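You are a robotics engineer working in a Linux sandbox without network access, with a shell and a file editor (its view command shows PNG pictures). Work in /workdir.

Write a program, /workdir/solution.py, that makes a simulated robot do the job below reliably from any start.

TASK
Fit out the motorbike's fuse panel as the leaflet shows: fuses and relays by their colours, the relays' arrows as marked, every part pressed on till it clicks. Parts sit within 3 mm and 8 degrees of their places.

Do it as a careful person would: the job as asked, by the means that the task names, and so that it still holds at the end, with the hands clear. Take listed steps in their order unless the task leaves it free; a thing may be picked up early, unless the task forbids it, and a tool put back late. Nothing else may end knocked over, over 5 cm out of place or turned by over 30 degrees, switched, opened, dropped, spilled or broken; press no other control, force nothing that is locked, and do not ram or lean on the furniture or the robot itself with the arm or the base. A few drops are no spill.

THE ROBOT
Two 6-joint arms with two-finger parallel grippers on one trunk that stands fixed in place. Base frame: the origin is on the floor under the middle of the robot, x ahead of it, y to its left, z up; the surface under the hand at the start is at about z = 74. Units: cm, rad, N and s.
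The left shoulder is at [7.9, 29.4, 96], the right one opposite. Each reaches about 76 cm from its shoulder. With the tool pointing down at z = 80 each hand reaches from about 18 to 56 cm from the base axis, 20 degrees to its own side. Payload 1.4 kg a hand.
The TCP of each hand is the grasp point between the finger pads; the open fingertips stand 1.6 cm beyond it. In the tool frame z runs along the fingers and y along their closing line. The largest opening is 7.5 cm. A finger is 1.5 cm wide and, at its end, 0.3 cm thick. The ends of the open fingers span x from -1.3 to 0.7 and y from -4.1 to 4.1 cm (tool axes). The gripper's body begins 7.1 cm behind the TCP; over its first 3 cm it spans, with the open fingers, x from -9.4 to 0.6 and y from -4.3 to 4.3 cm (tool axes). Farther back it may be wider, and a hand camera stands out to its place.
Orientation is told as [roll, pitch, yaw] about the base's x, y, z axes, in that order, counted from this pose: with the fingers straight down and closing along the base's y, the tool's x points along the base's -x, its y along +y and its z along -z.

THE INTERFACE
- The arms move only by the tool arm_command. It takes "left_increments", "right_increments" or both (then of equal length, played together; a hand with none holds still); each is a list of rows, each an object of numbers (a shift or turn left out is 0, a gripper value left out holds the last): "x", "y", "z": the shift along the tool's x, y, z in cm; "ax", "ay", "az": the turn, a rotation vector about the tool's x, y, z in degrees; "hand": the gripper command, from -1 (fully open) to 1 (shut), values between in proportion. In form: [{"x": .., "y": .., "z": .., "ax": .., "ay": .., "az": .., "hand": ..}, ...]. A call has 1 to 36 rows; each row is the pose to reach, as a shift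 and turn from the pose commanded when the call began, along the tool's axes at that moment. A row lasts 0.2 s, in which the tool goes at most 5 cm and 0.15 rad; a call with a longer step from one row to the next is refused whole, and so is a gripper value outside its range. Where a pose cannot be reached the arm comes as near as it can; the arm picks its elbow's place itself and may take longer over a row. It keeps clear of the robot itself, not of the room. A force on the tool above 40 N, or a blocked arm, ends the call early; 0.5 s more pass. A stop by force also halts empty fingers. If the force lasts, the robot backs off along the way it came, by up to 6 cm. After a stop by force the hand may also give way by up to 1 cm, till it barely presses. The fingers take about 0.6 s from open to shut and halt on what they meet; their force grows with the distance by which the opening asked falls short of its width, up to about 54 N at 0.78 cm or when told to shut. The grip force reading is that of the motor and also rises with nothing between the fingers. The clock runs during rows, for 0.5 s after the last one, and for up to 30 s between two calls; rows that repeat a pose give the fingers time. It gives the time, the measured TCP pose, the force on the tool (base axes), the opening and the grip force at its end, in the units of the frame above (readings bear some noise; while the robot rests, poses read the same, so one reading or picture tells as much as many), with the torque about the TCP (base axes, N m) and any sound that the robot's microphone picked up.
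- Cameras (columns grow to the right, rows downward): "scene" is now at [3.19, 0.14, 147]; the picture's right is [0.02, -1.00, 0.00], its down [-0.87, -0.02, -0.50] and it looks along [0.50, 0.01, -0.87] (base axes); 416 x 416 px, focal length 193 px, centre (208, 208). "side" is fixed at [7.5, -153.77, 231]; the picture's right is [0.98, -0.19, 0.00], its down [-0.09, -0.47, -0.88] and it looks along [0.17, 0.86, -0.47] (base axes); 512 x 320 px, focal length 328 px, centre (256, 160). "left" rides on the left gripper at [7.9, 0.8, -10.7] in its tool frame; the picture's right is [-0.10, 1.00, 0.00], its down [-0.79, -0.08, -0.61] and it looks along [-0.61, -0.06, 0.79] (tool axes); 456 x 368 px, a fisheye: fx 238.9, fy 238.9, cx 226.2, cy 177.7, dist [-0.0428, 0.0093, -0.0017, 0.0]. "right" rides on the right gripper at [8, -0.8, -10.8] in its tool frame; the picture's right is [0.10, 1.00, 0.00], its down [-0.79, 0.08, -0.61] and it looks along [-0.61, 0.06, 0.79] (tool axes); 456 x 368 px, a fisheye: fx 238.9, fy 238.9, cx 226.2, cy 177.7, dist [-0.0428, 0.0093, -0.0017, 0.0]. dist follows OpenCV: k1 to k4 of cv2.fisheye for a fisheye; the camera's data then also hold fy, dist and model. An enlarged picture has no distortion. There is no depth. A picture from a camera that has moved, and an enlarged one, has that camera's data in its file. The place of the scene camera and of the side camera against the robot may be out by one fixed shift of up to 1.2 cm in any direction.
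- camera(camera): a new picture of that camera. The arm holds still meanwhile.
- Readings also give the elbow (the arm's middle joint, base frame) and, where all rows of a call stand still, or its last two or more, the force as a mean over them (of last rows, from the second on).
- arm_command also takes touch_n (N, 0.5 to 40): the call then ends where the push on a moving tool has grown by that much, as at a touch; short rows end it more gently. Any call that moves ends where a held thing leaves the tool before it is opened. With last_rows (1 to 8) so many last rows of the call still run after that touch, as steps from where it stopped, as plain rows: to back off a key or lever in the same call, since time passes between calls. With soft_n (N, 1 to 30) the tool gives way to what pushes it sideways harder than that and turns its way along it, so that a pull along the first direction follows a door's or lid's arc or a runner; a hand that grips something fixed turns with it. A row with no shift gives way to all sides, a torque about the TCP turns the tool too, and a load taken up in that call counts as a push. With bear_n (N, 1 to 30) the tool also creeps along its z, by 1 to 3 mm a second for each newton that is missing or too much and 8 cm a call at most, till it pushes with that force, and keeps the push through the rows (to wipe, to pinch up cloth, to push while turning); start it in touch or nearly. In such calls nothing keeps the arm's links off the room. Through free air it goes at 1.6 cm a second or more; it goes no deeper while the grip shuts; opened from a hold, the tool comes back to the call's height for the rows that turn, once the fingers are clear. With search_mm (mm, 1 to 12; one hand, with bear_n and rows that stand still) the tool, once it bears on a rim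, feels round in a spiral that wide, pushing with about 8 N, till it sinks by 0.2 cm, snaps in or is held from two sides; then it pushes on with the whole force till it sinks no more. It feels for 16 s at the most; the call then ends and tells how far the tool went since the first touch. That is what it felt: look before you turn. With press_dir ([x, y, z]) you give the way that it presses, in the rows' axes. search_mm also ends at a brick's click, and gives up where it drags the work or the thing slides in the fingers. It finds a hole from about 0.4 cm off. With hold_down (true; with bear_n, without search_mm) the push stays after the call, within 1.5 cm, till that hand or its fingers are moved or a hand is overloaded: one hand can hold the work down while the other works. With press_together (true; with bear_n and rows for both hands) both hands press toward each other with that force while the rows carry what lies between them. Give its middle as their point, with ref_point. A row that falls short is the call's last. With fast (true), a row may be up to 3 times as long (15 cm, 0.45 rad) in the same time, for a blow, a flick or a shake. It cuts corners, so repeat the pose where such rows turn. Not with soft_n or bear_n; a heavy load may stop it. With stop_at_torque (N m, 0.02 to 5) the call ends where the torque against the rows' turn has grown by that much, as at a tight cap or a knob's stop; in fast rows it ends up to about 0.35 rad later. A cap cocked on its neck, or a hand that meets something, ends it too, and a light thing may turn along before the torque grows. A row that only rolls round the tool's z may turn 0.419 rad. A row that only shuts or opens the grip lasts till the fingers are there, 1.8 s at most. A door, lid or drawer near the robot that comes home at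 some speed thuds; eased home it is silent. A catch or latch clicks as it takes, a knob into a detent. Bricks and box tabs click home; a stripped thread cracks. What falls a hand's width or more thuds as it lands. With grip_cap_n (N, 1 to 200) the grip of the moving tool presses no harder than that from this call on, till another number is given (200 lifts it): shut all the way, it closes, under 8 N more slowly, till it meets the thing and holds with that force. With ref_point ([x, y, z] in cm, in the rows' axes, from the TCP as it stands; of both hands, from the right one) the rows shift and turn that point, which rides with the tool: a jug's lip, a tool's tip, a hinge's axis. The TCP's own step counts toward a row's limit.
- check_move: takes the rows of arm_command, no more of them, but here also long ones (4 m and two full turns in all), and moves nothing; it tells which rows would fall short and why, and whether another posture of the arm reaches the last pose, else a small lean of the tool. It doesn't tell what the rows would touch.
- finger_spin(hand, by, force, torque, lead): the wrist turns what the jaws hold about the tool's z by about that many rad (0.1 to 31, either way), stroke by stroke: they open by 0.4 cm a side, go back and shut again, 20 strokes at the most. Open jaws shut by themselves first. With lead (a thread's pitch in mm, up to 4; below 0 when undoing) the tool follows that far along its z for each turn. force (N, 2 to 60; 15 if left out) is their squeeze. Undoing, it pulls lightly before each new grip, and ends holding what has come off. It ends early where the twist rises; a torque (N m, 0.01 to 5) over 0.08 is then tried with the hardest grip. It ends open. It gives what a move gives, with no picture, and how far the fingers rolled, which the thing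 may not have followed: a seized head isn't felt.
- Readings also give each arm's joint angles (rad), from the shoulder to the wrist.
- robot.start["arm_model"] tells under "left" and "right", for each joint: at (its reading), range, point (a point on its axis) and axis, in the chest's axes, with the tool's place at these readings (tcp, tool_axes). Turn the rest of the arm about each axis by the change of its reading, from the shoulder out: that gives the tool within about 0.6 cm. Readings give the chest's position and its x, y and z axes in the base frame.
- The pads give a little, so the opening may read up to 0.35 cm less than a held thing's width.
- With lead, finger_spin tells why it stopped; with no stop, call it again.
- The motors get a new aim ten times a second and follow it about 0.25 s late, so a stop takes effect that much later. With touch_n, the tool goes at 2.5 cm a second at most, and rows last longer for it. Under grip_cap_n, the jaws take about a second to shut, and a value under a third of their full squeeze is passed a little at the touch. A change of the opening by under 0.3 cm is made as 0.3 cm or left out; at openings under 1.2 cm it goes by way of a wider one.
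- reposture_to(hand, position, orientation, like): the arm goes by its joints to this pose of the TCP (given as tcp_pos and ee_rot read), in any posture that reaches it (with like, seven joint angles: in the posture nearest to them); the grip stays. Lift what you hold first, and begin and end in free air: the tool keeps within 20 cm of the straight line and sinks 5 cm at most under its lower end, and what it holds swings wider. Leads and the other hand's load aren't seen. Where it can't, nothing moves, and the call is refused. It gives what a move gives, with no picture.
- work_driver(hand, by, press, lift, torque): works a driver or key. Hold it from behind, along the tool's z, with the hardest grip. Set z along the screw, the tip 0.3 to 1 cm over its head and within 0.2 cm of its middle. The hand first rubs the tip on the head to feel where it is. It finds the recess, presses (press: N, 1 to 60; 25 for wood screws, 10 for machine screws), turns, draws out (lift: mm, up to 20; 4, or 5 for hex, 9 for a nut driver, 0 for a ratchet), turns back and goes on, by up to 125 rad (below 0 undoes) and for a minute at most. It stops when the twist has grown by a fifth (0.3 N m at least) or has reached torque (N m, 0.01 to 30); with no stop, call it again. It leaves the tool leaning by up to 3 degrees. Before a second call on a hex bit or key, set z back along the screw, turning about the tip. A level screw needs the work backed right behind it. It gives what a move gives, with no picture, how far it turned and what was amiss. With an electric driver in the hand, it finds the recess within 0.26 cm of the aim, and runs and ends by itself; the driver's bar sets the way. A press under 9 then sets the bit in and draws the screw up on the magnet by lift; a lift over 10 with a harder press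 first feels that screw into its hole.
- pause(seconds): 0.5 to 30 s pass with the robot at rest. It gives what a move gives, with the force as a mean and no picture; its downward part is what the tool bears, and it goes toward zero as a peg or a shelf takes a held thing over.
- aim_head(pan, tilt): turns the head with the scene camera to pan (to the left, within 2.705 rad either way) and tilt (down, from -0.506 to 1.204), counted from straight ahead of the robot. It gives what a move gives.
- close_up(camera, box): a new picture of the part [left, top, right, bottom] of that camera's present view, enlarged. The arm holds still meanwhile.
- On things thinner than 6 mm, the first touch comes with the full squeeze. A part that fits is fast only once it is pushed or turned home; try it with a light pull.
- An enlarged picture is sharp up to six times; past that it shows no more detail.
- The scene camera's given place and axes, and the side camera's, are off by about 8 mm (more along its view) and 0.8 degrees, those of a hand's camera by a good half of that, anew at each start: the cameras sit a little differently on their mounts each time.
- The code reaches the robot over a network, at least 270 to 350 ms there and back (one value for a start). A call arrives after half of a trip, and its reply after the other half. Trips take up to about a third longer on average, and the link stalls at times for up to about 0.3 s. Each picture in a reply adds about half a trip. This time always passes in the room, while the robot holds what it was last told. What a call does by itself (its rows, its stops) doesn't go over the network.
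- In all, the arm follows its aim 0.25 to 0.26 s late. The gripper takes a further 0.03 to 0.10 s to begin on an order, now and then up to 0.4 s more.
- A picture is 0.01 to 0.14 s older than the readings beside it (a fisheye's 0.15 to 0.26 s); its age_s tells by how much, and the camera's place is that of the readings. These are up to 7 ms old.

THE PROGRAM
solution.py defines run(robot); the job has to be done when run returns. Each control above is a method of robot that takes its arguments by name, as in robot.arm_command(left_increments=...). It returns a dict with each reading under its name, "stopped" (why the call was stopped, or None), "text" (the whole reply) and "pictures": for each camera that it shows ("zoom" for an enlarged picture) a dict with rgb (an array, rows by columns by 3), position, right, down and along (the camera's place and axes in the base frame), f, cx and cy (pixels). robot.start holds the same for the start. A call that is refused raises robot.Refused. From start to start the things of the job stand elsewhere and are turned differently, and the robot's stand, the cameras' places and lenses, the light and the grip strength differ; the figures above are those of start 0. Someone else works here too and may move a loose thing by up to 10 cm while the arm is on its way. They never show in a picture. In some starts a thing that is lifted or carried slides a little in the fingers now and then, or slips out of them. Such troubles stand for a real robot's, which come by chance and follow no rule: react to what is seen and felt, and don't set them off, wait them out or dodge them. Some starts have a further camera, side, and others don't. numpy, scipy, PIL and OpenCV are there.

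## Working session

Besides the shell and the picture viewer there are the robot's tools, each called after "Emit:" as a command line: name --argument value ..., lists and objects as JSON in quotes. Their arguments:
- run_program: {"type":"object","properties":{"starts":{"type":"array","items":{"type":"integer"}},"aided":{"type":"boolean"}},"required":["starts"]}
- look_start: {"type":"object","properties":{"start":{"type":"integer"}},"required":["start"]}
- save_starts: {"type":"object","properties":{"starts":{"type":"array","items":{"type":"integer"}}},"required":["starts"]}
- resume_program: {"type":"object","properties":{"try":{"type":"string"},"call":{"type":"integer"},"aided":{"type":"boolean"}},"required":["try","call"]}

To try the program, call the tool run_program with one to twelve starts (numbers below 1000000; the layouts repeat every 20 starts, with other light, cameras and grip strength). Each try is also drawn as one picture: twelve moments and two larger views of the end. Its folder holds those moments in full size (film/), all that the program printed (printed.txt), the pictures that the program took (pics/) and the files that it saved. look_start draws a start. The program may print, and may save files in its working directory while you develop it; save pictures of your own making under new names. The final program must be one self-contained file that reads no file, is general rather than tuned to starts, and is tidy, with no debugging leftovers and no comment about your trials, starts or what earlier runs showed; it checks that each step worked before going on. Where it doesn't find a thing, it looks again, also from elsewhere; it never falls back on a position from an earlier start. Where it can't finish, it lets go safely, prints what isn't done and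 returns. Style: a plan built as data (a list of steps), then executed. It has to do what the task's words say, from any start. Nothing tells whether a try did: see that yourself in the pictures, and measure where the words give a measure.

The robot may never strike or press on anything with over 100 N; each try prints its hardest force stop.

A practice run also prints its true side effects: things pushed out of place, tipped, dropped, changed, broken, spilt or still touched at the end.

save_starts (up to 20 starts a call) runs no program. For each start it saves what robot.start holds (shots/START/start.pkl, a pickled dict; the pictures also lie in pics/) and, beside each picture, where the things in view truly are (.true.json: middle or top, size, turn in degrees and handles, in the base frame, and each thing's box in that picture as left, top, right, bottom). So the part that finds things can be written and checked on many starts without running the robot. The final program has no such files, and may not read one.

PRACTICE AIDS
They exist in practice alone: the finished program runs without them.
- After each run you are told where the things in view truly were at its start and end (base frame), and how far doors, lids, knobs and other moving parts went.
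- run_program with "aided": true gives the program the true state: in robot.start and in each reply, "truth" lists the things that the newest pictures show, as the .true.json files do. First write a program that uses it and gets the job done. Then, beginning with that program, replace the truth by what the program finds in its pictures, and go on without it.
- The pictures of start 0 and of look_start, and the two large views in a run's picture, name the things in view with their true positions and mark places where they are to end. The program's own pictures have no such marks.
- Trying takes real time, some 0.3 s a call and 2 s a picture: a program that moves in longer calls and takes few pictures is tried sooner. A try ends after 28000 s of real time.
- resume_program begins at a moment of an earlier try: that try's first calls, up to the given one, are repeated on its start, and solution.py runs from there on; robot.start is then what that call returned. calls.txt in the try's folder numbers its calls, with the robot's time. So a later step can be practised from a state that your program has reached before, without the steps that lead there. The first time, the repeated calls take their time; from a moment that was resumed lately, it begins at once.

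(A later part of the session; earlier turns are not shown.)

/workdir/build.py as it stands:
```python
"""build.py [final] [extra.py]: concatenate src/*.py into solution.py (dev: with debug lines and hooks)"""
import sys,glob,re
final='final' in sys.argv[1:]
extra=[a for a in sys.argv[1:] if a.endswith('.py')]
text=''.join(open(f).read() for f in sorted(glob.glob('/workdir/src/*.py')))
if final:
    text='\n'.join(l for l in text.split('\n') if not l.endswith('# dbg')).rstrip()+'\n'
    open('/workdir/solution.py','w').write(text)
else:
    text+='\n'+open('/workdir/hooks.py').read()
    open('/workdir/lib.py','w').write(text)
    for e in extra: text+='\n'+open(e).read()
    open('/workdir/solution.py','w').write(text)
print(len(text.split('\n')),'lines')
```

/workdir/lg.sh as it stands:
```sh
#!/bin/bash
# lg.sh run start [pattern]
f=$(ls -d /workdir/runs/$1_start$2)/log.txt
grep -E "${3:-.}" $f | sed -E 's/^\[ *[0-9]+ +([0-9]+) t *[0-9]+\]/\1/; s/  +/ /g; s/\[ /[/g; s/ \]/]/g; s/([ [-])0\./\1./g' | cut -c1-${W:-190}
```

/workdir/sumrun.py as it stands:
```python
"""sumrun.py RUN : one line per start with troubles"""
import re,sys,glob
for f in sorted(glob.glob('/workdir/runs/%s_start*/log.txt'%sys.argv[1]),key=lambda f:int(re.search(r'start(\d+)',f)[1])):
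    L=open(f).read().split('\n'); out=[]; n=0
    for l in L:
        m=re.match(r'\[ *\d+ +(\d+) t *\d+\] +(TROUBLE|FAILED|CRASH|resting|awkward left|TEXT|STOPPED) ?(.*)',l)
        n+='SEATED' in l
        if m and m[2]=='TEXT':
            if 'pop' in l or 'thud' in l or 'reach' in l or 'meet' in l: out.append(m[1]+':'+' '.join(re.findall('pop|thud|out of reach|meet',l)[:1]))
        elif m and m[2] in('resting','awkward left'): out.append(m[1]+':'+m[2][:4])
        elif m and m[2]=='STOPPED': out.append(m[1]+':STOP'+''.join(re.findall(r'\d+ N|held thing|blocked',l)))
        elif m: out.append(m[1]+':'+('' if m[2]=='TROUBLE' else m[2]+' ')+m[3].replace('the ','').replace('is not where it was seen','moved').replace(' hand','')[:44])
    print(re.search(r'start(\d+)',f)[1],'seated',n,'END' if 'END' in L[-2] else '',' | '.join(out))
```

```bash
cd /workdir && for d in runs/050_start*; do echo "$d: $(cat $d/printed.txt | head -3 | cut -c1-200) | $(grep -c . $d/calls.txt)"; done; ls runs/050_start101 runs/050_start101/film; head -5 runs/050_start101/calls.txt; grep -h -o "stopped.*\|heard.*" runs/050_start*/calls.txt | sort | uniq -c | head
```

```text
runs/050_start101:  | 889
runs/050_start80:  | 897
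runs/050_start83:  | 904
runs/050_start86:  | 916
runs/050_start87:  | 995
runs/050_start89:  | 899
runs/050_start91:  | 945
runs/050_start93:  | 933
runs/050_start94:  | 872
runs/050_start95:  | 878
runs/050_start96:  | 988
runs/050_start97:  | 1103
runs/050_start101:
calls.txt
film
film.png
pics
printed.txt
solution.py

runs/050_start101/film:
00_0s.png
01_59s.png
02_117s.png
03_171s.png
04_287s.png
05_407s.png
06_629s.png
07_866s.png
08_1071s.png
09_1251s.png
10_1541s.png
11_1776s.png
1 4.3 s arm_command
2 9.3 s arm_command
3 11.0 s aim_head
4 11.3 s camera
5 11.9 s close_up
```

View /workdir/runs/050_start101/film.png

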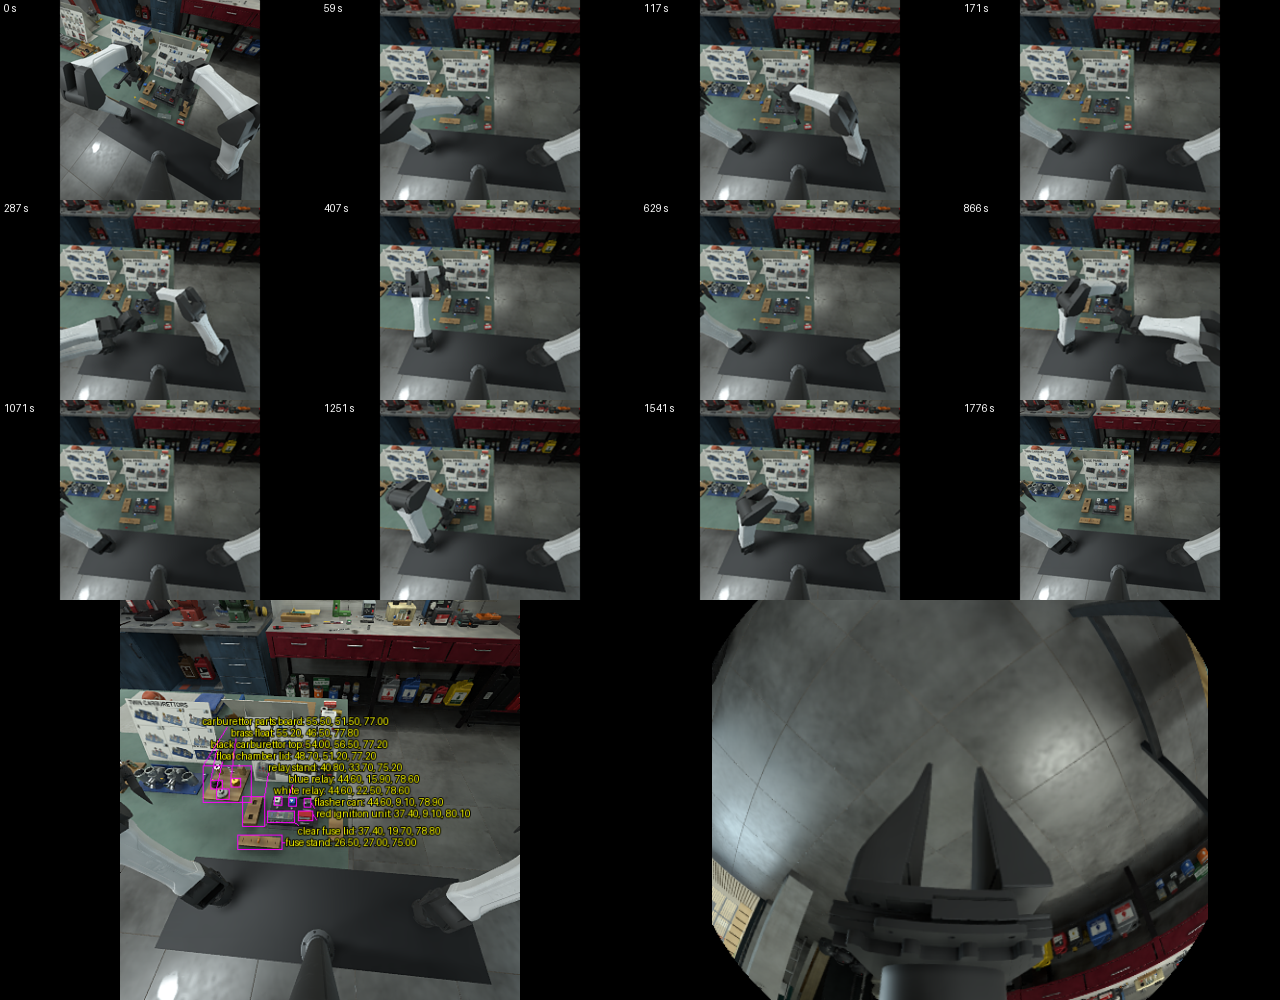

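```bash
cd /workdir && cp solution.py final_050.py && python3 build.py && du -sh runs && df -h /workdir | tail -1
```

```text
2265 lines
29G	runs
/dev/vda        252G   30G   52G  37% /
```

Emit:
run_program --starts '[102,104,105,128,110,112,98,99,121,117,107,116]'

```text
start 102: the program ran to its end; ended at 1677 s after 914 calls; force stops 0; side effects: none; picture: runs/051_start102/film.png
truly, at the start (base frame, cm): yellow blade fuse middle [31.3, 36.8, 74.3], turned 144.0 degrees; red blade fuse middle [38.0, 26.9, 74.3], turned 3.0 degrees; blue blade fuse middle [31.9, 8.0, 74.3], turned 77.0 degrees; green blade fuse middle [35.3, 15.0, 74.3], turned -146.0 degrees; white relay middle [58.0, 31.3, 75.4], turned 131.0 degrees; blue relay middle [41.1, 35.3, 75.4], turned 33.0 degrees; flasher can middle [54.4, 3.9, 77.0], turned 94.0 degrees; red ignition unit middle [24.4, 16.2, 75.2], turned -103.0 degrees; clear fuse lid middle [30.9, -8.7, 75.2], turned -6.0 degrees; orange blade fuse middle [31.5, 22.0, 76.3], turned -90.0 degrees; fuse stand middle [31.5, 22.0, 75.0], turned -90.0 degrees; flasher stand middle [46.0, -7.5, 75.2], turned -90.0 degrees; relay stand middle [49.3, 26.9, 75.2], turned -90.0 degrees; float chamber lid middle [53.7, 46.2, 77.2], turned -90.0 degrees; brass float middle [60.2, 41.5, 77.8], turned -90.0 degrees
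truly, at the end (base frame, cm): yellow blade fuse middle [42.4, 11.1, 78.7], turned 90.0 degrees; red blade fuse middle [42.4, 15.9, 78.7], turned 90.0 degrees; blue blade fuse middle [42.4, 18.3, 78.7], turned 90.0 degrees; green blade fuse middle [42.4, 13.5, 78.7], turned 90.0 degrees; white relay middle [49.6, 17.5, 78.6], turned -90.0 degrees; blue relay middle [49.6, 10.9, 78.6], turned -90.0 degrees; flasher can middle [49.6, 4.1, 78.9], turned 91.0 degrees; red ignition unit middle [42.4, 4.1, 80.1], turned -90.0 degrees; clear fuse lid middle [42.4, 14.7, 78.8], turned -90.0 degrees; float chamber lid middle [53.7, 46.2, 77.2], turned -90.0 degrees; black carburettor top middle [59.0, 51.5, 77.2], turned -90.0 degrees; orange blade fuse middle [31.5, 22.0, 76.3], turned -90.0 degrees; fuse stand middle [31.5, 22.0, 75.0], turned -90.0 degrees; brass float middle [60.2, 41.5, 77.8], turned -90.0 degrees; carburettor parts board middle [60.5, 46.5, 77.0], turned -90.0 degrees; relay stand middle [49.3, 26.9, 75.2], turned -90.0 degrees

start 104: the program ran to its end; ended at 1793 s after 975 calls; force stops 0; side effects: none; picture: runs/051_start104/film.png
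truly, at the start (base frame, cm): yellow blade fuse middle [42.0, 42.7, 74.3], turned -90.0 degrees; red blade fuse middle [25.8, 28.0, 74.3], turned -79.0 degrees; blue blade fuse middle [42.1, 38.7, 74.3], turned -68.0 degrees; green blade fuse middle [38.2, 21.3, 75.1], turned 128.0 degrees; white relay middle [55.0, 38.2, 75.4], turned -136.0 degrees; blue relay middle [47.5, 39.9, 75.4], turned -165.0 degrees; flasher can middle [28.7, 1.9, 75.5], turned -60.0 degrees; red ignition unit middle [36.8, 13.9, 75.3], turned -92.0 degrees; clear fuse lid middle [27.5, 11.2, 75.2], turned 102.0 degrees; orange blade fuse middle [31.5, 27.0, 76.3], turned -90.0 degrees; fuse stand middle [31.5, 27.0, 75.0], turned -90.0 degrees; flasher stand middle [46.0, -2.5, 75.2], turned -90.0 degrees; relay stand middle [46.6, 32.7, 75.2], turned -88.0 degrees; float chamber lid middle [53.7, 51.2, 77.2], turned -90.0 degrees; brass float middle [60.2, 46.5, 77.8], turned -90.0 degrees; black carburettor top middle [59.0, 56.5, 77.2], turned -90.0 degrees
truly, at the end (base frame, cm): yellow blade fuse middle [42.4, 16.1, 78.7], turned -90.0 degrees; red blade fuse middle [42.4, 20.9, 78.7], turned 90.0 degrees; blue blade fuse middle [42.4, 23.3, 78.8], turned 90.0 degrees; green blade fuse middle [42.4, 18.5, 78.8], turned 90.0 degrees; white relay middle [49.6, 22.5, 78.6], turned -90.0 degrees; blue relay middle [49.6, 15.9, 78.6], turned -89.0 degrees; flasher can middle [49.6, 9.1, 78.9], turned -90.0 degrees; red ignition unit middle [42.4, 9.1, 80.1], turned 90.0 degrees; clear fuse lid middle [42.4, 19.7, 78.8], turned 90.0 degrees; float chamber lid middle [53.7, 51.2, 77.2], turned -90.0 degrees; orange blade fuse middle [31.5, 27.0, 76.3], turned -90.0 degrees;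 fuse stand middle [31.5, 27.0, 75.0], turned -90.0 degrees; relay stand middle [46.6, 32.7, 75.2], turned -88.0 degrees; black carburettor top middle [59.0, 56.5, 77.2], turned -90.0 degrees; brass float middle [60.2, 46.5, 77.8], turned -90.0 degrees; carburettor parts board middle [60.5, 51.5, 77.0], turned -90.0 degrees

start 105: the program ran to its end; ended at 1687 s after 904 calls; force stops 0; side effects: none; picture: runs/051_start105/film.png
truly, at the start (base frame, cm): yellow blade fuse middle [33.1, 23.8, 74.3], turned 80.0 degrees; red blade fuse middle [39.4, 29.7, 74.3], turned -170.0 degrees; blue blade fuse middle [31.2, 7.5, 74.3], turned -59.0 degrees; green blade fuse middle [30.0, 14.8, 74.3], turned 175.0 degrees; white relay middle [57.6, 12.2, 76.2], turned 90.0 degrees; blue relay middle [42.5, 21.5, 75.4], turned 36.0 degrees; flasher can middle [58.7, -15.3, 75.5], turned 3.0 degrees; red ignition unit middle [39.8, -11.2, 75.2], turned -117.0 degrees; clear fuse lid middle [35.3, -3.1, 75.2], turned -15.0 degrees; orange blade fuse middle [36.5, 12.0, 76.3], turned -90.0 degrees; fuse stand middle [36.5, 12.0, 75.0], turned -90.0 degrees; flasher stand middle [50.6, -19.5, 75.2], turned -85.0 degrees; relay stand middle [51.1, 17.3, 75.2], turned -89.0 degrees; float chamber lid middle [58.7, 36.2, 77.2], turned -90.0 degrees
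truly, at the end (base frame, cm): yellow blade fuse middle [47.4, 1.1, 78.7], turned 90.0 degrees; red blade fuse middle [47.4, 5.9, 78.7], turned 90.0 degrees; blue blade fuse middle [47.4, 8.3, 78.7], turned -90.0 degrees; green blade fuse middle [47.4, 3.5, 78.7], turned 90.0 degrees; white relay middle [54.6, 7.5, 78.6], turned -90.0 degrees; blue relay middle [54.6, 0.9, 78.6], turned -90.0 degrees; flasher can middle [54.6, -5.9, 78.9], turned -90.0 degrees; red ignition unit middle [47.4, -5.9, 80.1], turned 90.0 degrees; clear fuse lid middle [47.4, 4.7, 78.8], turned -90.0 degrees

start 128: the program ran to its end; ended at 1984 s after 1051 calls; force stops 0; side effects: none; picture: runs/051_start128/film.png
truly, at the start (base frame, cm): yellow blade fuse middle [45.5, 37.4, 74.3], turned -159.0 degrees; red blade fuse middle [39.3, 33.8, 74.3], turned -149.0 degrees; blue blade fuse middle [46.5, 16.4, 74.3], turned -108.0 degrees; green blade fuse middle [36.2, 16.2, 74.3], turned 51.0 degrees; white relay middle [51.8, 34.5, 75.4], turned 57.0 degrees; blue relay middle [51.2, 22.9, 76.1], turned 90.0 degrees; flasher can middle [67.4, -9.7, 75.5], turned 91.0 degrees; red ignition unit middle [35.7, 6.6, 75.2], turned 44.0 degrees; clear fuse lid middle [38.7, -5.8, 75.2], turned -133.0 degrees; orange blade fuse middle [41.5, 22.0, 76.3], turned -90.0 degrees; fuse stand middle [41.5, 22.0, 75.0], turned -90.0 degrees; relay stand middle [57.9, 27.7, 75.2], turned -88.0 degrees; flasher stand middle [56.0, -7.5, 75.2], turned -90.0 degrees; float chamber lid middle [63.7, 46.2, 77.2], turned -90.0 degrees
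truly, at the end (base frame, cm): yellow blade fuse middle [52.4, 11.1, 78.7], turned 90.0 degrees; red blade fuse middle [52.4, 15.9, 78.7], turned 90.0 degrees; blue blade fuse middle [52.4, 18.3, 78.7], turned -90.0 degrees; green blade fuse middle [52.4, 13.5, 78.7], turned 90.0 degrees; white relay middle [59.6, 17.5, 78.6], turned -90.0 degrees; blue relay middle [59.6, 10.9, 78.6], turned -91.0 degrees; flasher can middle [59.6, 4.1, 78.9], turned 91.0 degrees; red ignition unit middle [52.4, 4.1, 80.1], turned 90.0 degrees; clear fuse lid middle [52.4, 14.7, 78.8], turned 90.0 degrees; orange blade fuse middle [41.5, 22.0, 76.3], turned -90.0 degrees

start 110: the program ran to its end; ended at 1787 s after 967 calls; force stops 0; side effects: none; picture: runs/051_start110/film.png
truly, at the start (base frame, cm): yellow blade fuse middle [40.6, 29.2, 74.3], turned 162.0 degrees; red blade fuse middle [46.5, 26.0, 74.3], turned 44.0 degrees; blue blade fuse middle [30.9, 20.0, 74.3], turned 109.0 degrees; green blade fuse middle [30.9, -2.9, 74.3], turned 168.0 degrees; white relay middle [61.3, 15.1, 75.4], turned 149.0 degrees; blue relay middle [41.8, 16.9, 75.4], turned -77.0 degrees; flasher can middle [59.3, -7.2, 77.1], turned -92.0 degrees; red ignition unit middle [49.2, -23.3, 75.2], turned -179.0 degrees; clear fuse lid middle [36.5, -16.0, 75.2], turned -18.0 degrees; orange blade fuse middle [36.5, 12.0, 76.3], turned -90.0 degrees; fuse stand middle [36.5, 12.0, 75.0], turned -90.0 degrees; relay stand middle [51.0, 18.5, 75.2], turned -90.0 degrees; float chamber lid middle [58.7, 36.2, 77.2], turned -90.0 degrees; brass float middle [65.2, 31.5, 77.8], turned -90.0 degrees; flasher stand middle [51.0, -17.5, 75.2], turned -90.0 degrees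; black carburettor top middle [64.0, 41.5, 77.2], turned -90.0 degrees
truly, at the end (base frame, cm): yellow blade fuse middle [47.4, 1.1, 78.7], turned 90.0 degrees; red blade fuse middle [47.4, 5.9, 78.7], turned -90.0 degrees; blue blade fuse middle [47.4, 8.3, 78.7], turned -90.0 degrees; green blade fuse middle [47.4, 3.5, 78.7], turned -90.0 degrees; white relay middle [54.6, 7.5, 78.6], turned -90.0 degrees; blue relay middle [54.6, 0.9, 78.6], turned -90.0 degrees; flasher can middle [54.6, -5.9, 78.9], turned -90.0 degrees; red ignition unit middle [47.4, -5.9, 80.1], turned -90.0 degrees; clear fuse lid middle [47.4, 4.7, 78.8], turned -90.0 degrees

start 112: the program ran to its end; ended at 1497 s after 813 calls; force stops 0; side effects: none; picture: runs/051_start112/film.png
truly, at the start (base frame, cm): yellow blade fuse middle [41.8, 29.1, 74.3], turned 33.0 degrees; red blade fuse middle [43.7, 34.1, 74.3], turned -146.0 degrees; blue blade fuse middle [30.3, 16.1, 74.3], turned -67.0 degrees; green blade fuse middle [32.0, 2.1, 74.3], turned 100.0 degrees; white relay middle [52.6, 22.5, 77.4], turned -94.0 degrees; blue relay middle [49.2, 30.4, 75.4], turned -95.0 degrees; flasher can middle [67.1, 4.2, 75.5], turned -156.0 degrees; red ignition unit middle [44.4, -18.3, 75.2], turned -2.0 degrees; clear fuse lid middle [34.1, -13.8, 75.2], turned -177.0 degrees; orange blade fuse middle [36.5, 17.0, 76.3], turned -90.0 degrees; fuse stand middle [36.5, 17.0, 75.0], turned -90.0 degrees; relay stand middle [48.8, 22.8, 75.2], turned -94.0 degrees; flasher stand middle [51.0, -12.5, 75.2], turned -90.0 degrees; float chamber lid middle [58.7, 41.2, 77.2], turned -90.0 degrees; brass float middle [65.2, 36.5, 77.8], turned -90.0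 degrees; carburettor parts board middle [65.5, 41.5, 77.0], turned -90.0 degrees
truly, at the end (base frame, cm): yellow blade fuse middle [47.4, 6.1, 78.7], turned -90.0 degrees; red blade fuse middle [47.4, 10.9, 78.7], turned 90.0 degrees; blue blade fuse middle [47.4, 13.3, 78.7], turned -90.0 degrees; green blade fuse middle [47.4, 8.5, 78.7], turned -90.0 degrees; white relay middle [54.6, 12.5, 78.6], turned -90.0 degrees; blue relay middle [54.6, 5.9, 78.6], turned -90.0 degrees; flasher can middle [54.6, -0.9, 78.9], turned -89.0 degrees; red ignition unit middle [47.4, -0.9, 80.1], turned -90.0 degrees; clear fuse lid middle [47.4, 9.7, 78.8], turned 90.0 degrees; float chamber lid middle [58.7, 41.2, 77.2], turned -90.0 degrees

start 98: the program ran to its end; ended at 1602 s after 830 calls; force stops 1, the hardest at 40 N; side effects: none; picture: runs/051_start98/film.png
truly, at the start (base frame, cm): yellow blade fuse middle [30.5, 27.4, 74.3], turned -5.0 degrees; red blade fuse middle [30.4, 18.8, 74.3], turned 87.0 degrees; blue blade fuse middle [33.4, 13.0, 75.1], turned 178.0 degrees; green blade fuse middle [29.4, 6.5, 74.3], turned -97.0 degrees; white relay middle [52.3, 24.6, 75.4], turned -114.0 degrees; blue relay middle [45.5, 18.1, 76.0], turned 90.0 degrees; flasher can middle [30.6, 0.7, 75.5], turned 153.0 degrees; red ignition unit middle [23.0, -1.5, 75.2], turned -57.0 degrees; clear fuse lid middle [24.4, -13.5, 75.2], turned 176.0 degrees; orange blade fuse middle [26.5, 17.0, 76.3], turned -90.0 degrees; fuse stand middle [26.5, 17.0, 75.0], turned -90.0 degrees; relay stand middle [41.0, 23.5, 75.2], turned -90.0 degrees; flasher stand middle [41.0, -12.5, 75.2], turned -90.0 degrees; float chamber lid middle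 [48.7, 41.2, 77.2], turned -90.0 degrees; brass float middle [55.2, 36.5, 77.8], turned -90.0 degrees; fuse panel leaflet middle [67.4, 7.7, 87.3], turned -95.0 degrees
truly, at the end (base frame, cm): yellow blade fuse middle [37.5, 6.1, 78.7], turned 90.0 degrees; red blade fuse middle [37.4, 10.9, 78.7], turned 90.0 degrees; blue blade fuse middle [37.4, 13.3, 78.7], turned 90.0 degrees; green blade fuse middle [37.4, 8.5, 78.7], turned -90.0 degrees; white relay middle [44.6, 12.5, 78.6], turned -90.0 degrees; blue relay middle [44.6, 5.9, 78.6], turned -90.0 degrees; flasher can middle [44.6, -0.9, 78.9], turned -89.0 degrees; red ignition unit middle [37.4, -0.9, 80.1], turned 90.0 degrees; clear fuse lid middle [37.4, 9.7, 78.8], turned 90.0 degrees; float chamber lid middle [48.7, 41.2, 77.2], turned -90.0 degrees; black carburettor top middle [54.0, 46.5, 77.2], turned -90.0 degrees; carburettor parts board middle [55.5, 41.5, 77.0], turned -90.0 degrees; brass float middle [55.2, 36.5, 77.8], turned -90.0 degrees; relay stand middle [41.0, 23.5, 75.2], turned -90.0 degrees; throttle slide middle [61.7, 47.3, 77.5], turned -115.0 degrees

start 99: the program ran to its end; ended at 1536 s after 859 calls; force stops 1, the hardest at 40 N; side effects: none; picture: runs/051_start99/film.png
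truly, at the start (base frame, cm): yellow blade fuse middle [42.1, 21.0, 74.3], turned 7.0 degrees; red blade fuse middle [36.6, 21.6, 74.3], turned 9.0 degrees; blue blade fuse middle [41.5, 3.6, 76.3], turned -90.0 degrees; green blade fuse middle [32.5, 7.6, 74.3], turned 135.0 degrees; white relay middle [60.6, 17.7, 75.4], turned -8.0 degrees; blue relay middle [49.1, 22.3, 75.4], turned 51.0 degrees; flasher can middle [62.6, -28.6, 75.5], turned 141.0 degrees; red ignition unit middle [44.5, -25.2, 75.2], turned 48.0 degrees; clear fuse lid middle [40.1, -14.4, 75.2], turned -17.0 degrees; flasher stand middle [56.0, -22.5, 75.2], turned -90.0 degrees
truly, at the end (base frame, cm): yellow blade fuse middle [52.4, -3.9, 78.7], turned 90.0 degrees; red blade fuse middle [52.4, 0.9, 78.7], turned -90.0 degrees; blue blade fuse middle [52.4, 3.3, 78.7], turned -90.0 degrees; green blade fuse middle [52.4, -1.5, 78.7], turned -90.0 degrees; white relay middle [59.6, 2.5, 78.6], turned -90.0 degrees; blue relay middle [59.6, -4.1, 78.6], turned -90.0 degrees; flasher can middle [59.6, -10.9, 78.9], turned 90.0 degrees; red ignition unit middle [52.4, -10.9, 80.1], turned -90.0 degrees; clear fuse lid middle [52.4, -0.3, 78.8], turned 90.0 degrees

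start 121: the program ran to its end; ended at 1930 s after 977 calls; force stops 0; side effects: none; picture: runs/051_start121/film.png
truly, at the start (base frame, cm): yellow blade fuse middle [27.3, 40.6, 74.3], turned -26.0 degrees; red blade fuse middle [21.4, 28.6, 74.3], turned -8.0 degrees; blue blade fuse middle [32.6, 24.4, 74.6], turned 172.0 degrees; green blade fuse middle [28.3, 7.1, 74.3], turned 90.0 degrees; white relay middle [49.5, 34.0, 75.4], turned -70.0 degrees; blue relay middle [42.0, 38.5, 75.4], turned 25.0 degrees; flasher can middle [51.8, -3.3, 75.5], turned -108.0 degrees; red ignition unit middle [24.4, -4.6, 75.2], turned 99.0 degrees; clear fuse lid middle [22.6, 8.9, 75.2], turned -73.0 degrees; flasher stand middle [36.1, -4.3, 75.2], turned -88.0 degrees; orange blade fuse middle [26.5, 27.0, 76.3], turned -90.0 degrees; fuse stand middle [26.5, 27.0, 75.0], turned -90.0 degrees; relay stand middle [40.9, 33.7, 75.2], turned -88.0 degrees; float chamber lid middle [48.7, 51.2, 77.2], turned -90.0 degrees; brass float middle [55.2, 46.5, 77.8], turned -90.0 degrees; carburettor parts board middle [55.5, 51.5, 77.0], turned -90.0 degrees
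truly, at the end (base frame, cm): yellow blade fuse middle [37.4, 16.1, 78.7], turned -90.0 degrees; red blade fuse middle [37.4, 20.9, 78.7], turned -90.0 degrees; blue blade fuse middle [37.4, 23.3, 78.7], turned -90.0 degrees; green blade fuse middle [37.4, 18.5, 78.7], turned -90.0 degrees; white relay middle [44.6, 22.5, 78.6], turned -90.0 degrees; blue relay middle [44.6, 15.9, 78.6], turned -90.0 degrees; flasher can middle [44.6, 9.1, 78.9], turned -90.0 degrees; red ignition unit middle [37.4, 9.1, 80.1], turned 90.0 degrees; clear fuse lid middle [37.4, 19.7, 78.8], turned 91.0 degrees; float chamber lid middle [48.7, 51.2, 77.2], turned -90.0 degrees; black carburettor top middle [54.0, 56.5, 77.2], turned -90.0 degrees; relay stand middle [40.9, 33.7, 75.2], turned -88.0 degrees; orange blade fuse middle [26.5, 27.0, 76.3], turned -90.0 degrees; brass float middle [55.2, 46.5, 77.8], turned -90.0 degrees; fuse stand middle [26.5, 27.0, 75.0], turned -90.0 degrees; carburettor parts board middle [55.5, 51.5, 77.0], turned -90.0 degrees

start 117: the program ran to its end; ended at 1741 s after 940 calls; force stops 0; side effects: none; picture: runs/051_start117/film.png
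truly, at the start (base frame, cm): yellow blade fuse middle [40.1, 29.4, 74.3], turned -121.0 degrees; red blade fuse middle [43.0, 35.4, 74.3], turned -97.0 degrees; blue blade fuse middle [41.9, 17.9, 74.3], turned -89.0 degrees; green blade fuse middle [38.5, 6.0, 74.3], turned -112.0 degrees; white relay middle [55.4, 18.6, 75.8], turned 90.0 degrees; blue relay middle [50.2, 32.5, 75.4], turned -24.0 degrees; flasher can middle [39.2, -0.2, 75.5], turned 124.0 degrees; red ignition unit middle [32.3, -1.5, 75.2], turned -91.0 degrees; clear fuse lid middle [36.9, -12.6, 75.2], turned -41.0 degrees; orange blade fuse middle [36.5, 17.0, 76.3], turned -90.0 degrees; fuse stand middle [36.5, 17.0, 75.0], turned -90.0 degrees; relay stand middle [51.0, 23.5, 75.2], turned -90.0 degrees; flasher stand middle [51.0, -12.5, 75.2], turned -90.0 degrees; float chamber lid middle [58.7, 41.2, 77.2], turned -90.0 degrees; brass float middle [65.2, 36.5, 77.8], turned -90.0 degrees; carburettor parts board middle [65.5, 41.5, 77.0], turned -90.0 degrees
truly, at the end (base frame, cm): yellow blade fuse middle [47.4, 6.1, 78.7], turned -90.0 degrees; red blade fuse middle [47.4, 10.9, 78.7], turned 90.0 degrees; blue blade fuse middle [47.4, 13.3, 78.7], turned 90.0 degrees; green blade fuse middle [47.4, 8.5, 78.7], turned 90.0 degrees; white relay middle [54.6, 12.5, 78.6], turned -90.0 degrees; blue relay middle [54.6, 5.9, 78.6], turned -90.0 degrees; flasher can middle [54.6, -0.9, 78.9], turned -90.0 degrees; red ignition unit middle [47.4, -0.9, 80.1], turned 90.0 degrees; clear fuse lid middle [47.4, 9.7, 78.8], turned -90.0 degrees; float chamber lid middle [58.7, 41.2, 77.2], turned -90.0 degrees

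start 107: the program ran to its end; ended at 1759 s after 926 calls; force stops 0; side effects: none; picture: runs/051_start107/film.png
truly, at the start (base frame, cm): yellow blade fuse middle [32.2, 32.2, 74.3], turned -69.0 degrees; red blade fuse middle [25.9, 25.6, 74.3], turned -148.0 degrees; blue blade fuse middle [26.4, 21.0, 74.3], turned 15.0 degrees; green blade fuse middle [27.7, 3.5, 74.3], turned 45.0 degrees; white relay middle [53.3, 24.7, 75.4], turned 61.0 degrees; blue relay middle [42.2, 32.3, 75.4], turned 5.0 degrees; flasher can middle [29.5, -14.4, 75.5], turned 109.0 degrees; red ignition unit middle [39.7, -8.1, 76.5], turned -179.0 degrees; clear fuse lid middle [30.0, -5.3, 75.2], turned -37.0 degrees; orange blade fuse middle [31.5, 17.0, 76.3], turned -90.0 degrees; fuse stand middle [31.5, 17.0, 75.0], turned -90.0 degrees; relay stand middle [44.3, 22.4, 75.2], turned -92.0 degrees; flasher stand middle [46.0, -12.6, 75.2], turned -89.0 degrees; float chamber lid middle [53.7, 41.2, 77.2], turned -90.0 degrees; brass float middle [60.2, 36.5, 77.8], turned -90.0 degrees; carburettor parts board middle [60.5, 41.5, 77.0], turned -90.0 degrees
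truly, at the end (base frame, cm): yellow blade fuse middle [42.4, 6.1, 78.7], turned 90.0 degrees; red blade fuse middle [42.4, 10.9, 78.7], turned 90.0 degrees; blue blade fuse middle [42.4, 13.3, 78.7], turned 90.0 degrees; green blade fuse middle [42.4, 8.5, 78.7], turned -90.0 degrees; white relay middle [49.6, 12.5, 78.6], turned -90.0 degrees; blue relay middle [49.6, 5.9, 78.6], turned -90.0 degrees; flasher can middle [49.6, -0.9, 78.9], turned 90.0 degrees; red ignition unit middle [42.4, -0.9, 80.1], turned 89.0 degrees; clear fuse lid middle [42.4, 9.7, 78.8], turned -90.0 degrees; float chamber lid middle [53.7, 41.2, 77.2], turned -90.0 degrees; black carburettor top middle [59.0, 46.5, 77.2], turned -90.0 degrees

start 116: the program ran to its end; ended at 2004 s after 1103 calls; force stops 1, the hardest at 54 N; side effects: w relay stand was pushed out of place; picture: runs/051_start116/film.png
truly, at the start (base frame, cm): yellow blade fuse middle [46.5, 19.1, 74.3], turned 75.0 degrees; red blade fuse middle [47.6, 32.1, 74.3], turned -97.0 degrees; blue blade fuse middle [47.1, 11.0, 74.3], turned 5.0 degrees; green blade fuse middle [36.5, 12.9, 74.3], turned 124.0 degrees; white relay middle [59.5, 28.7, 75.4], turned -12.0 degrees; blue relay middle [53.9, 29.9, 75.4], turned -141.0 degrees; flasher can middle [60.1, -18.2, 76.3], turned -164.0 degrees; red ignition unit middle [43.7, -16.5, 75.2], turned -165.0 degrees; clear fuse lid middle [39.1, 1.5, 75.2], turned -54.0 degrees; orange blade fuse middle [41.5, 17.0, 76.3], turned -90.0 degrees; fuse stand middle [41.5, 17.0, 75.0], turned -90.0 degrees; flasher stand middle [56.3, -13.4, 75.2], turned -88.0 degrees
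truly, at the end (base frame, cm): yellow blade fuse middle [52.4, 6.1, 78.8], turned -90.0 degrees; red blade fuse middle [52.4, 10.9, 78.8], turned 90.0 degrees; blue blade fuse middle [52.4, 13.3, 78.7], turned -90.0 degrees; green blade fuse middle [52.4, 8.5, 78.7], turned -90.0 degrees; white relay middle [59.6, 12.5, 78.6], turned -90.0 degrees; blue relay middle [59.6, 5.9, 78.6], turned -91.0 degrees; flasher can middle [59.6, -0.9, 78.9], turned 88.0 degrees; red ignition unit middle [52.4, -0.9, 80.1], turned -90.0 degrees; clear fuse lid middle [52.4, 9.7, 78.8], turned 91.0 degrees
```

```bash
cd /workdir && python3 sumrun.py 051; W=210 ./lg.sh 051 116 | grep -v "press \[\|sight\|fingers" | awk '$1<=330' | head -130
```

```text
98 seated 9 END 247:flasher can moved  | 674:awkw | 773:STOP40 N
99 seated 9 END 793:STOP40 N
102 seated 9 END 417:out of reach
104 seated 9 END 98:right arm cannot reach its aim  | 285:white relay did not find its socket  | 602:awkw | 928:lid did not find its socket 
105 seated 9 END 253:left missed white relay 
107 seated 9 END 262:right arm finds no clear way  | 264:right arm finds no clear way  | 307:white relay did not find its socket  | 674:out of reach
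110 seated 9 END 
112 seated 9 END 222:awkw
116 seated 9 END 509:rest | 967:lid has slid in left  | 995:there is no room to lay lid down  | 1030:out of reach | 1033:out of reach | 1036:out of reach | 1037:out of reach | 1038:out of reach | 1039:out of reach | 1040:out of reach | 1042:out of reach | 1043:out of reach | 1044:out of reach | 1045:out of reach | 1046:out of reach | 1048:out of reach | 1049:out of reach | 1050:out of reach | 1051:out of reach | 1052:out of reach | 1053:out of reach | 1054:out of reach | 1055:out of reach | 1056:out of reach | 1057:out of reach | 1058:out of reach | 1059:out of reach | 1060:out of reach | 1061:out of reach | 1062:out of reach | 1063:out of reach | 1064:out of reach | 1065:out of reach | 1066:out of reach | 1067:out of reach | 1070:out of reach | 1073:STOP54 N | 1073:left arm was stopped: stopped in row 21 (lef
117 seated 9 END 770:left missed blue fuse 
121 seated 9 END 391:STOPheld thing | 391:right arm was stopped: stopped in row 6 (rig | 519:rest | 692:awkw | 710:rest | 805:awkw | 823:rest
128 seated 9 END 228:rest | 495:yellow fuse moved  | 551:rest | 967:lid has slid in left  | 993:there is no room to lay lid down  | 994:there is no room to lay lid down 
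0 ===== find the panel
4 TEXT camera taken
7 panel .73 [55.47 5.56 75.29 -.12 .34 .41]
7 ===== find the loose things
9 leaflet 83.24 [15.3 . . . . -7.6] 4.0
9 fixture board .75 [14.39 36.04 -.05 -.05 .04 -.03]
9 fixture fuse stand .79 [-14.53 11.51 .03 .06 -.03 .19]
9 fixture relay stand .86 [-.05 18.03 .01 .04 .03 .21]
9 fixture flasher stand .84 [.36 -18.96 .04 -.05 -.02 1.75]
9 spot ignition unit .9 [-12.23 -22.1 1.15]
9 spot blue relay .65 [-2.1 24.33 1.38]
9 spot yellow fuse .66 [-9.49 13.73 .22]
9 spot green fuse .75 [-19.53 7.44 .29]
9 spot red fuse .66 [-8.51 26.62 .29]
9 spot blue fuse .62 [-8.89 5.5 .28]
9 spot lid .89 [-16.87 -4. 1.24]
9 spot white relay .64 [3.48 23.24 1.36]
9 spot flasher can .56 [4.36 -23.76 2.17]
9 ===== calibrate the left arm
38 ===== calibrate the right arm
68 checkpoint cal
68 ===== fit the blue relay
71 leaflet 83.71 [15.3 . . . . -7.6] 4.0
74 identify blue relay .77 [-.78 -.63 -.03]
75 identify white relay .79 [.98 -.2 .]
75 identify red fuse .78 [.14 .99 .08]
75 stand board .8 [.1 .3 . .01 . .02]
75 stand relay stand .89 [.02 .25 .02 -.01 -.01 -.19]
78 identify blue relay .55 [-.78 -.63 -.02]
78 leaning .56 [-.78 -.63 -.02]
78 arrow .5 1.0 [.71 .62 .58 .64] [.71 .62 .58 .64]
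78 confirm blue relay [.65 .65] [-2.05 24.72 1.35] [-.78 -.63 -.02]
78 chain blue relay 6.71 [('left', [.0, 1.0, -.1], [1.0, .0, .0], [.0, 1.0, 1.5]), ('right', [.7, .0, -.7], [.0, 1.0, .0], [.2, .0, 2.2])] [1.2]
81 look blue relay .63 1645 .9 [-2.02 24.88 1.37] [.11 -.01 -.13 -.24 -.22 .33]
81 arrow .51 1.0 [.83 .66 .59 .66] [1.53 1.28 1.16 1.29]
87 look blue relay .55 1744 .91 [-1.98 24.79 1.39] [-.09 -.03 .03 .04 .05 .02]
87 arrow .56 1.0 [.81 .66 .59 .65] [2.34 1.94 1.75 1.94]
92 settled [-. -.03 -.01 .07 .29 .11] [-3.7 -.2 .8]
93 shut left 2.7 2.8 [-2.2 .2 1.1]
95 slid? .48 .47 1395 1396
95 track blue relay .48 1395 [-.01 -.04 -.07 .9 .25 .1]
95 arrow .66 1.0 [.81 .67 .6 .66] [3.15 2.61 2.34 2.6]
95 chain blue relay 6.29 [('left', [.0, 1.0, -.1], [1.0, .0, .0], [.0, 1.2, 1.5]), ('right', [.7, .0, -.7], [.0, 1.0, .0], [.2, .0, 2.2])] [1.2]
97 track blue relay .55 1379 [. .01 -. .23 -.01 .02]
97 arrow .67 1.0 [.79 .67 .59 .65] [3.94 3.28 2.94 3.25]
100 tips .69 1178 [.38 .36 -.29 -.08 1.22 .36]
101 track blue relay .69 982 [-.13 .15 -.21 .21 .88 -.59]
103 tips .66 1303 [-.13 .01 . -.01 .13 .18]
104 track blue relay .64 1094 [-.06 .09 -.08 .19 .74 -.25]
106 tips .69 1244 [-.06 . .02 -.14 .29 .02]
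107 track blue relay .69 1105 [-.01 .01 .02 .15 .15 -.16]
115 settled [.03 -.06 .01 -.02 .15 .2] [-.1 -.2 1.3]
116 shut right 2.7 2.8 [-.9 -.1 .6]
119 track blue relay .79 1625 [-.08 -. .09 -.01 -.36 .16]
119 arrow .17 1.0 [.87 .64 .53 .63] [4.81 3.92 3.47 3.88]
123 track blue relay .79 1596 [-.04 -. .01 -.01 .34 .04]
123 arrow .16 1.0 [.92 .68 .6 .69] [5.73 4.6 4.07 4.57]
126 socket right .74 3990 [.28 -.12 .08] [.18 -.41 -.12]
126 track blue relay .78 727 [.03 . .01 .05 .02 -.]
127 socket left .73 3444 [-.03 -.16 .24] [.07 -.46 -.18]
127 track blue relay .77 664 [-.1 .01 .05 .16 -.52 .21]
127 gauge [-.33 .18 2.98] True
133 socket right .73 3304 [.32 -.14 .15] [.23 -.49 -.1]
133 track blue relay .81 492 [.05 -. -.01 -.07 .29 .]
134 socket left .73 3276 [-.03 -.15 .25] [.07 -.48 -.18]
134 track blue relay .74 433 [-.1 . .05 .01 .01 .17]
134 gauge [-.18 -.14 1.28] True
140 checkpoint hover blue relay
156 TEXT arm_command heard: snap
158 eased [.02 -.07 -.15 -.51 -2.14 .63] [-1. -1.09 -1.21] snap
162 socket right .79 3233 [.25 -.15 .17] [.22 -.14 -.05]
162 check blue relay .79 414 [.04 -.03 -.01 .31 -.85 -.53] True
162 SEATED blue relay
162 checkpoint blue relay
162 ===== fit the white relay
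165 leaflet 83.48 [15.3 . . . . -7.6] 4.0
168 identify white relay .77 [.98 -.2 -.02]
169 stand board .82 [.05 .03 -. .01 . -.06]
169 stand relay stand .82 [.02 .02 .03 -.02 .01 .06]
172 identify white relay .57 [.98 -.19 -.01]
172 leaning .57 [.98 -.2 -.01]
172 confirm white relay [.66 .6] [3.49 23.53 1.34] [.98 -.19 -.02]
172 chain white relay 7.66 [('left', [.0, .9, .3], [-1.0, .0, .0], [.0, .2, -.6]), ('right', [.0, -1.0, .1], [-1.0, .0, .0], [-.0, -.7, 2.7]), ('left', [.4, .0, -.9], [.0, 1.0, .0], [.0, .0, 2.2])] [1.2, 1.2]
175 look white relay .66 1542 .98 [3.67 23.58 1.4] [-.08 -.04 .17 1.26 . -.21]
180 look white relay .63 1680 .98 [3.79 23.6 1.42] [-.04 -.01 .11 .29 -.04 -.04]
185 settled [-.08 -.02 .09 .08 .08 .35] [-3.9 -.4 .9]
186 shut left 2.7 2.8 [3.8 -.2 2.1]
188 track white relay .56 1155 [.01 -.06 .14 -.51 .67 .22]
188 chain white relay 5.5 [('left', [.0, .9, .3], [-1.0, .0, .0], [.0, .4, -.6]), ('right', [.0, -1.0, .0], [-1.0, .0, .0], [-.0, -.6, 2.6]), ('left', [.4, .0, -.9], [.0, 1.0, .0], [-.0, .0, 2.0])] [1.2, 1.2]
190 track white relay .7 1160 [. .08 .07 .78 -.11 -.07]
193 tips .64 1580 [-.22 -. -.31 .63 2.51 -.21]
194 track white relay .76 1508 [-.04 -.22 -.16 -1.62 .45 -.11]
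196 tips .6 1798 [.04 .01 -.03 -.25 .34 -.26]
197 track white relay .69 1733 [-.02 -.19 -.04 -.43 -.09 .15]
200 tips .69 1440 [.03 -.03 .03 -.27 -.11 -.06]
201 track white relay .65 1784 [-.02 -.1 -.01 -.09 .14 -.29]
208 settled [.11 .1 -.01 -.04 .18 .39] [.2 .2 -1.4]
209 shut right 2.7 2.8 [-1.5 -.6 -.1]
212 track white relay .71 1319 [-.03 -.02 -.16 .15 -.58 .43]
212 arrow .47 1.0 [.86 .63 .55 .64] [.86 .63 .55 .64]
213 chain white relay 4.17 [('right', [.0, -1.0, .1], [-1.0, .0, .0], [.1, -.6, 2.9]), ('left', [.4, .0, -.9], [.0, 1.0, .0], [.2, .0, 2.3])] [1.3]
215 track white relay .7 1344 [. -.05 -.04 .2 -.11 .33]
215 arrow .47 1.0 [.87 .64 .57 .64] [1.72 1.28 1.12 1.28]
218 tips .79 1181 [.22 -.33 -.27 -.11 .59 -.12]
219 track white relay .7 1113 [-.02 -.01 -.1 -1.14 .31 -.05]
221 tips .93 847 [-.18 .1 .02 .25 .02 .4]
222 track white relay .65 1129 [-.03 .02 -.02 -.2 .66 -.11]
224 tips .9 852 [-.05 .01 .02 -.01 .03 -.01]
225 track white relay .67 1171 [-.01 .06 .06 .07 .62 .46]
232 settled [.04 .06 .04 -.3 -.16 .11] [-1.1 .3 -.7]
233 shut left 2.73 2.8 [. -.2 -.8]
236 track white relay .64 1526 [.04 -.03 -.05 -.4 .64 -1.18]
236 arrow .5 1.0 [.82 .58 .49 .58] [2.54 1.86 1.6 1.86]
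240 track white relay .58 1539 [.04 -. -.03 .07 -.14 .65]
240 arrow .5 1.0 [.41 .22 .19 .22] [2.54 1.86 1.6 1.86]
243 socket left .76 3340 [.05 .31 .15] [.22 -.12 .29]
243 track white relay .71 800 [.01 . -. -.01 .35 -.01]
244 socket right .74 3629 [-.07 .14 .09] [.26 -.13 .31]
244 track white relay .77 687 [-.31 .01 .28 -.05 .12 .56]
244 gauge [-.4 -.23 2.88] True
250 socket left .78 3510 [.04 .23 .11] [.28 -.07 .15]
250 track white relay .6 745 [.06 .01 -.07 .15 .55 -.22]
251 socket right .73 3549 [-.07 .13 .09] [.27 -.14 .28]
251 track white relay .77 675 [-.15 .01 .18 -.02 -.58 .5]
251 gauge [.41 -.07 2.11] True
255 socket left .77 3401 [.04 .24 .11] [.23 -.12 .17]
255 track white relay .66 739 [.09 .01 -.1 .07 .25 -.1]
256 socket right .74 3510 [-.07 .14 .1] [.3 -.15 .28]
256 track white relay .76 636 [-.15 .02 .18 .22 -.08 .47]
256 gauge [-.08 . 1.6] True
```

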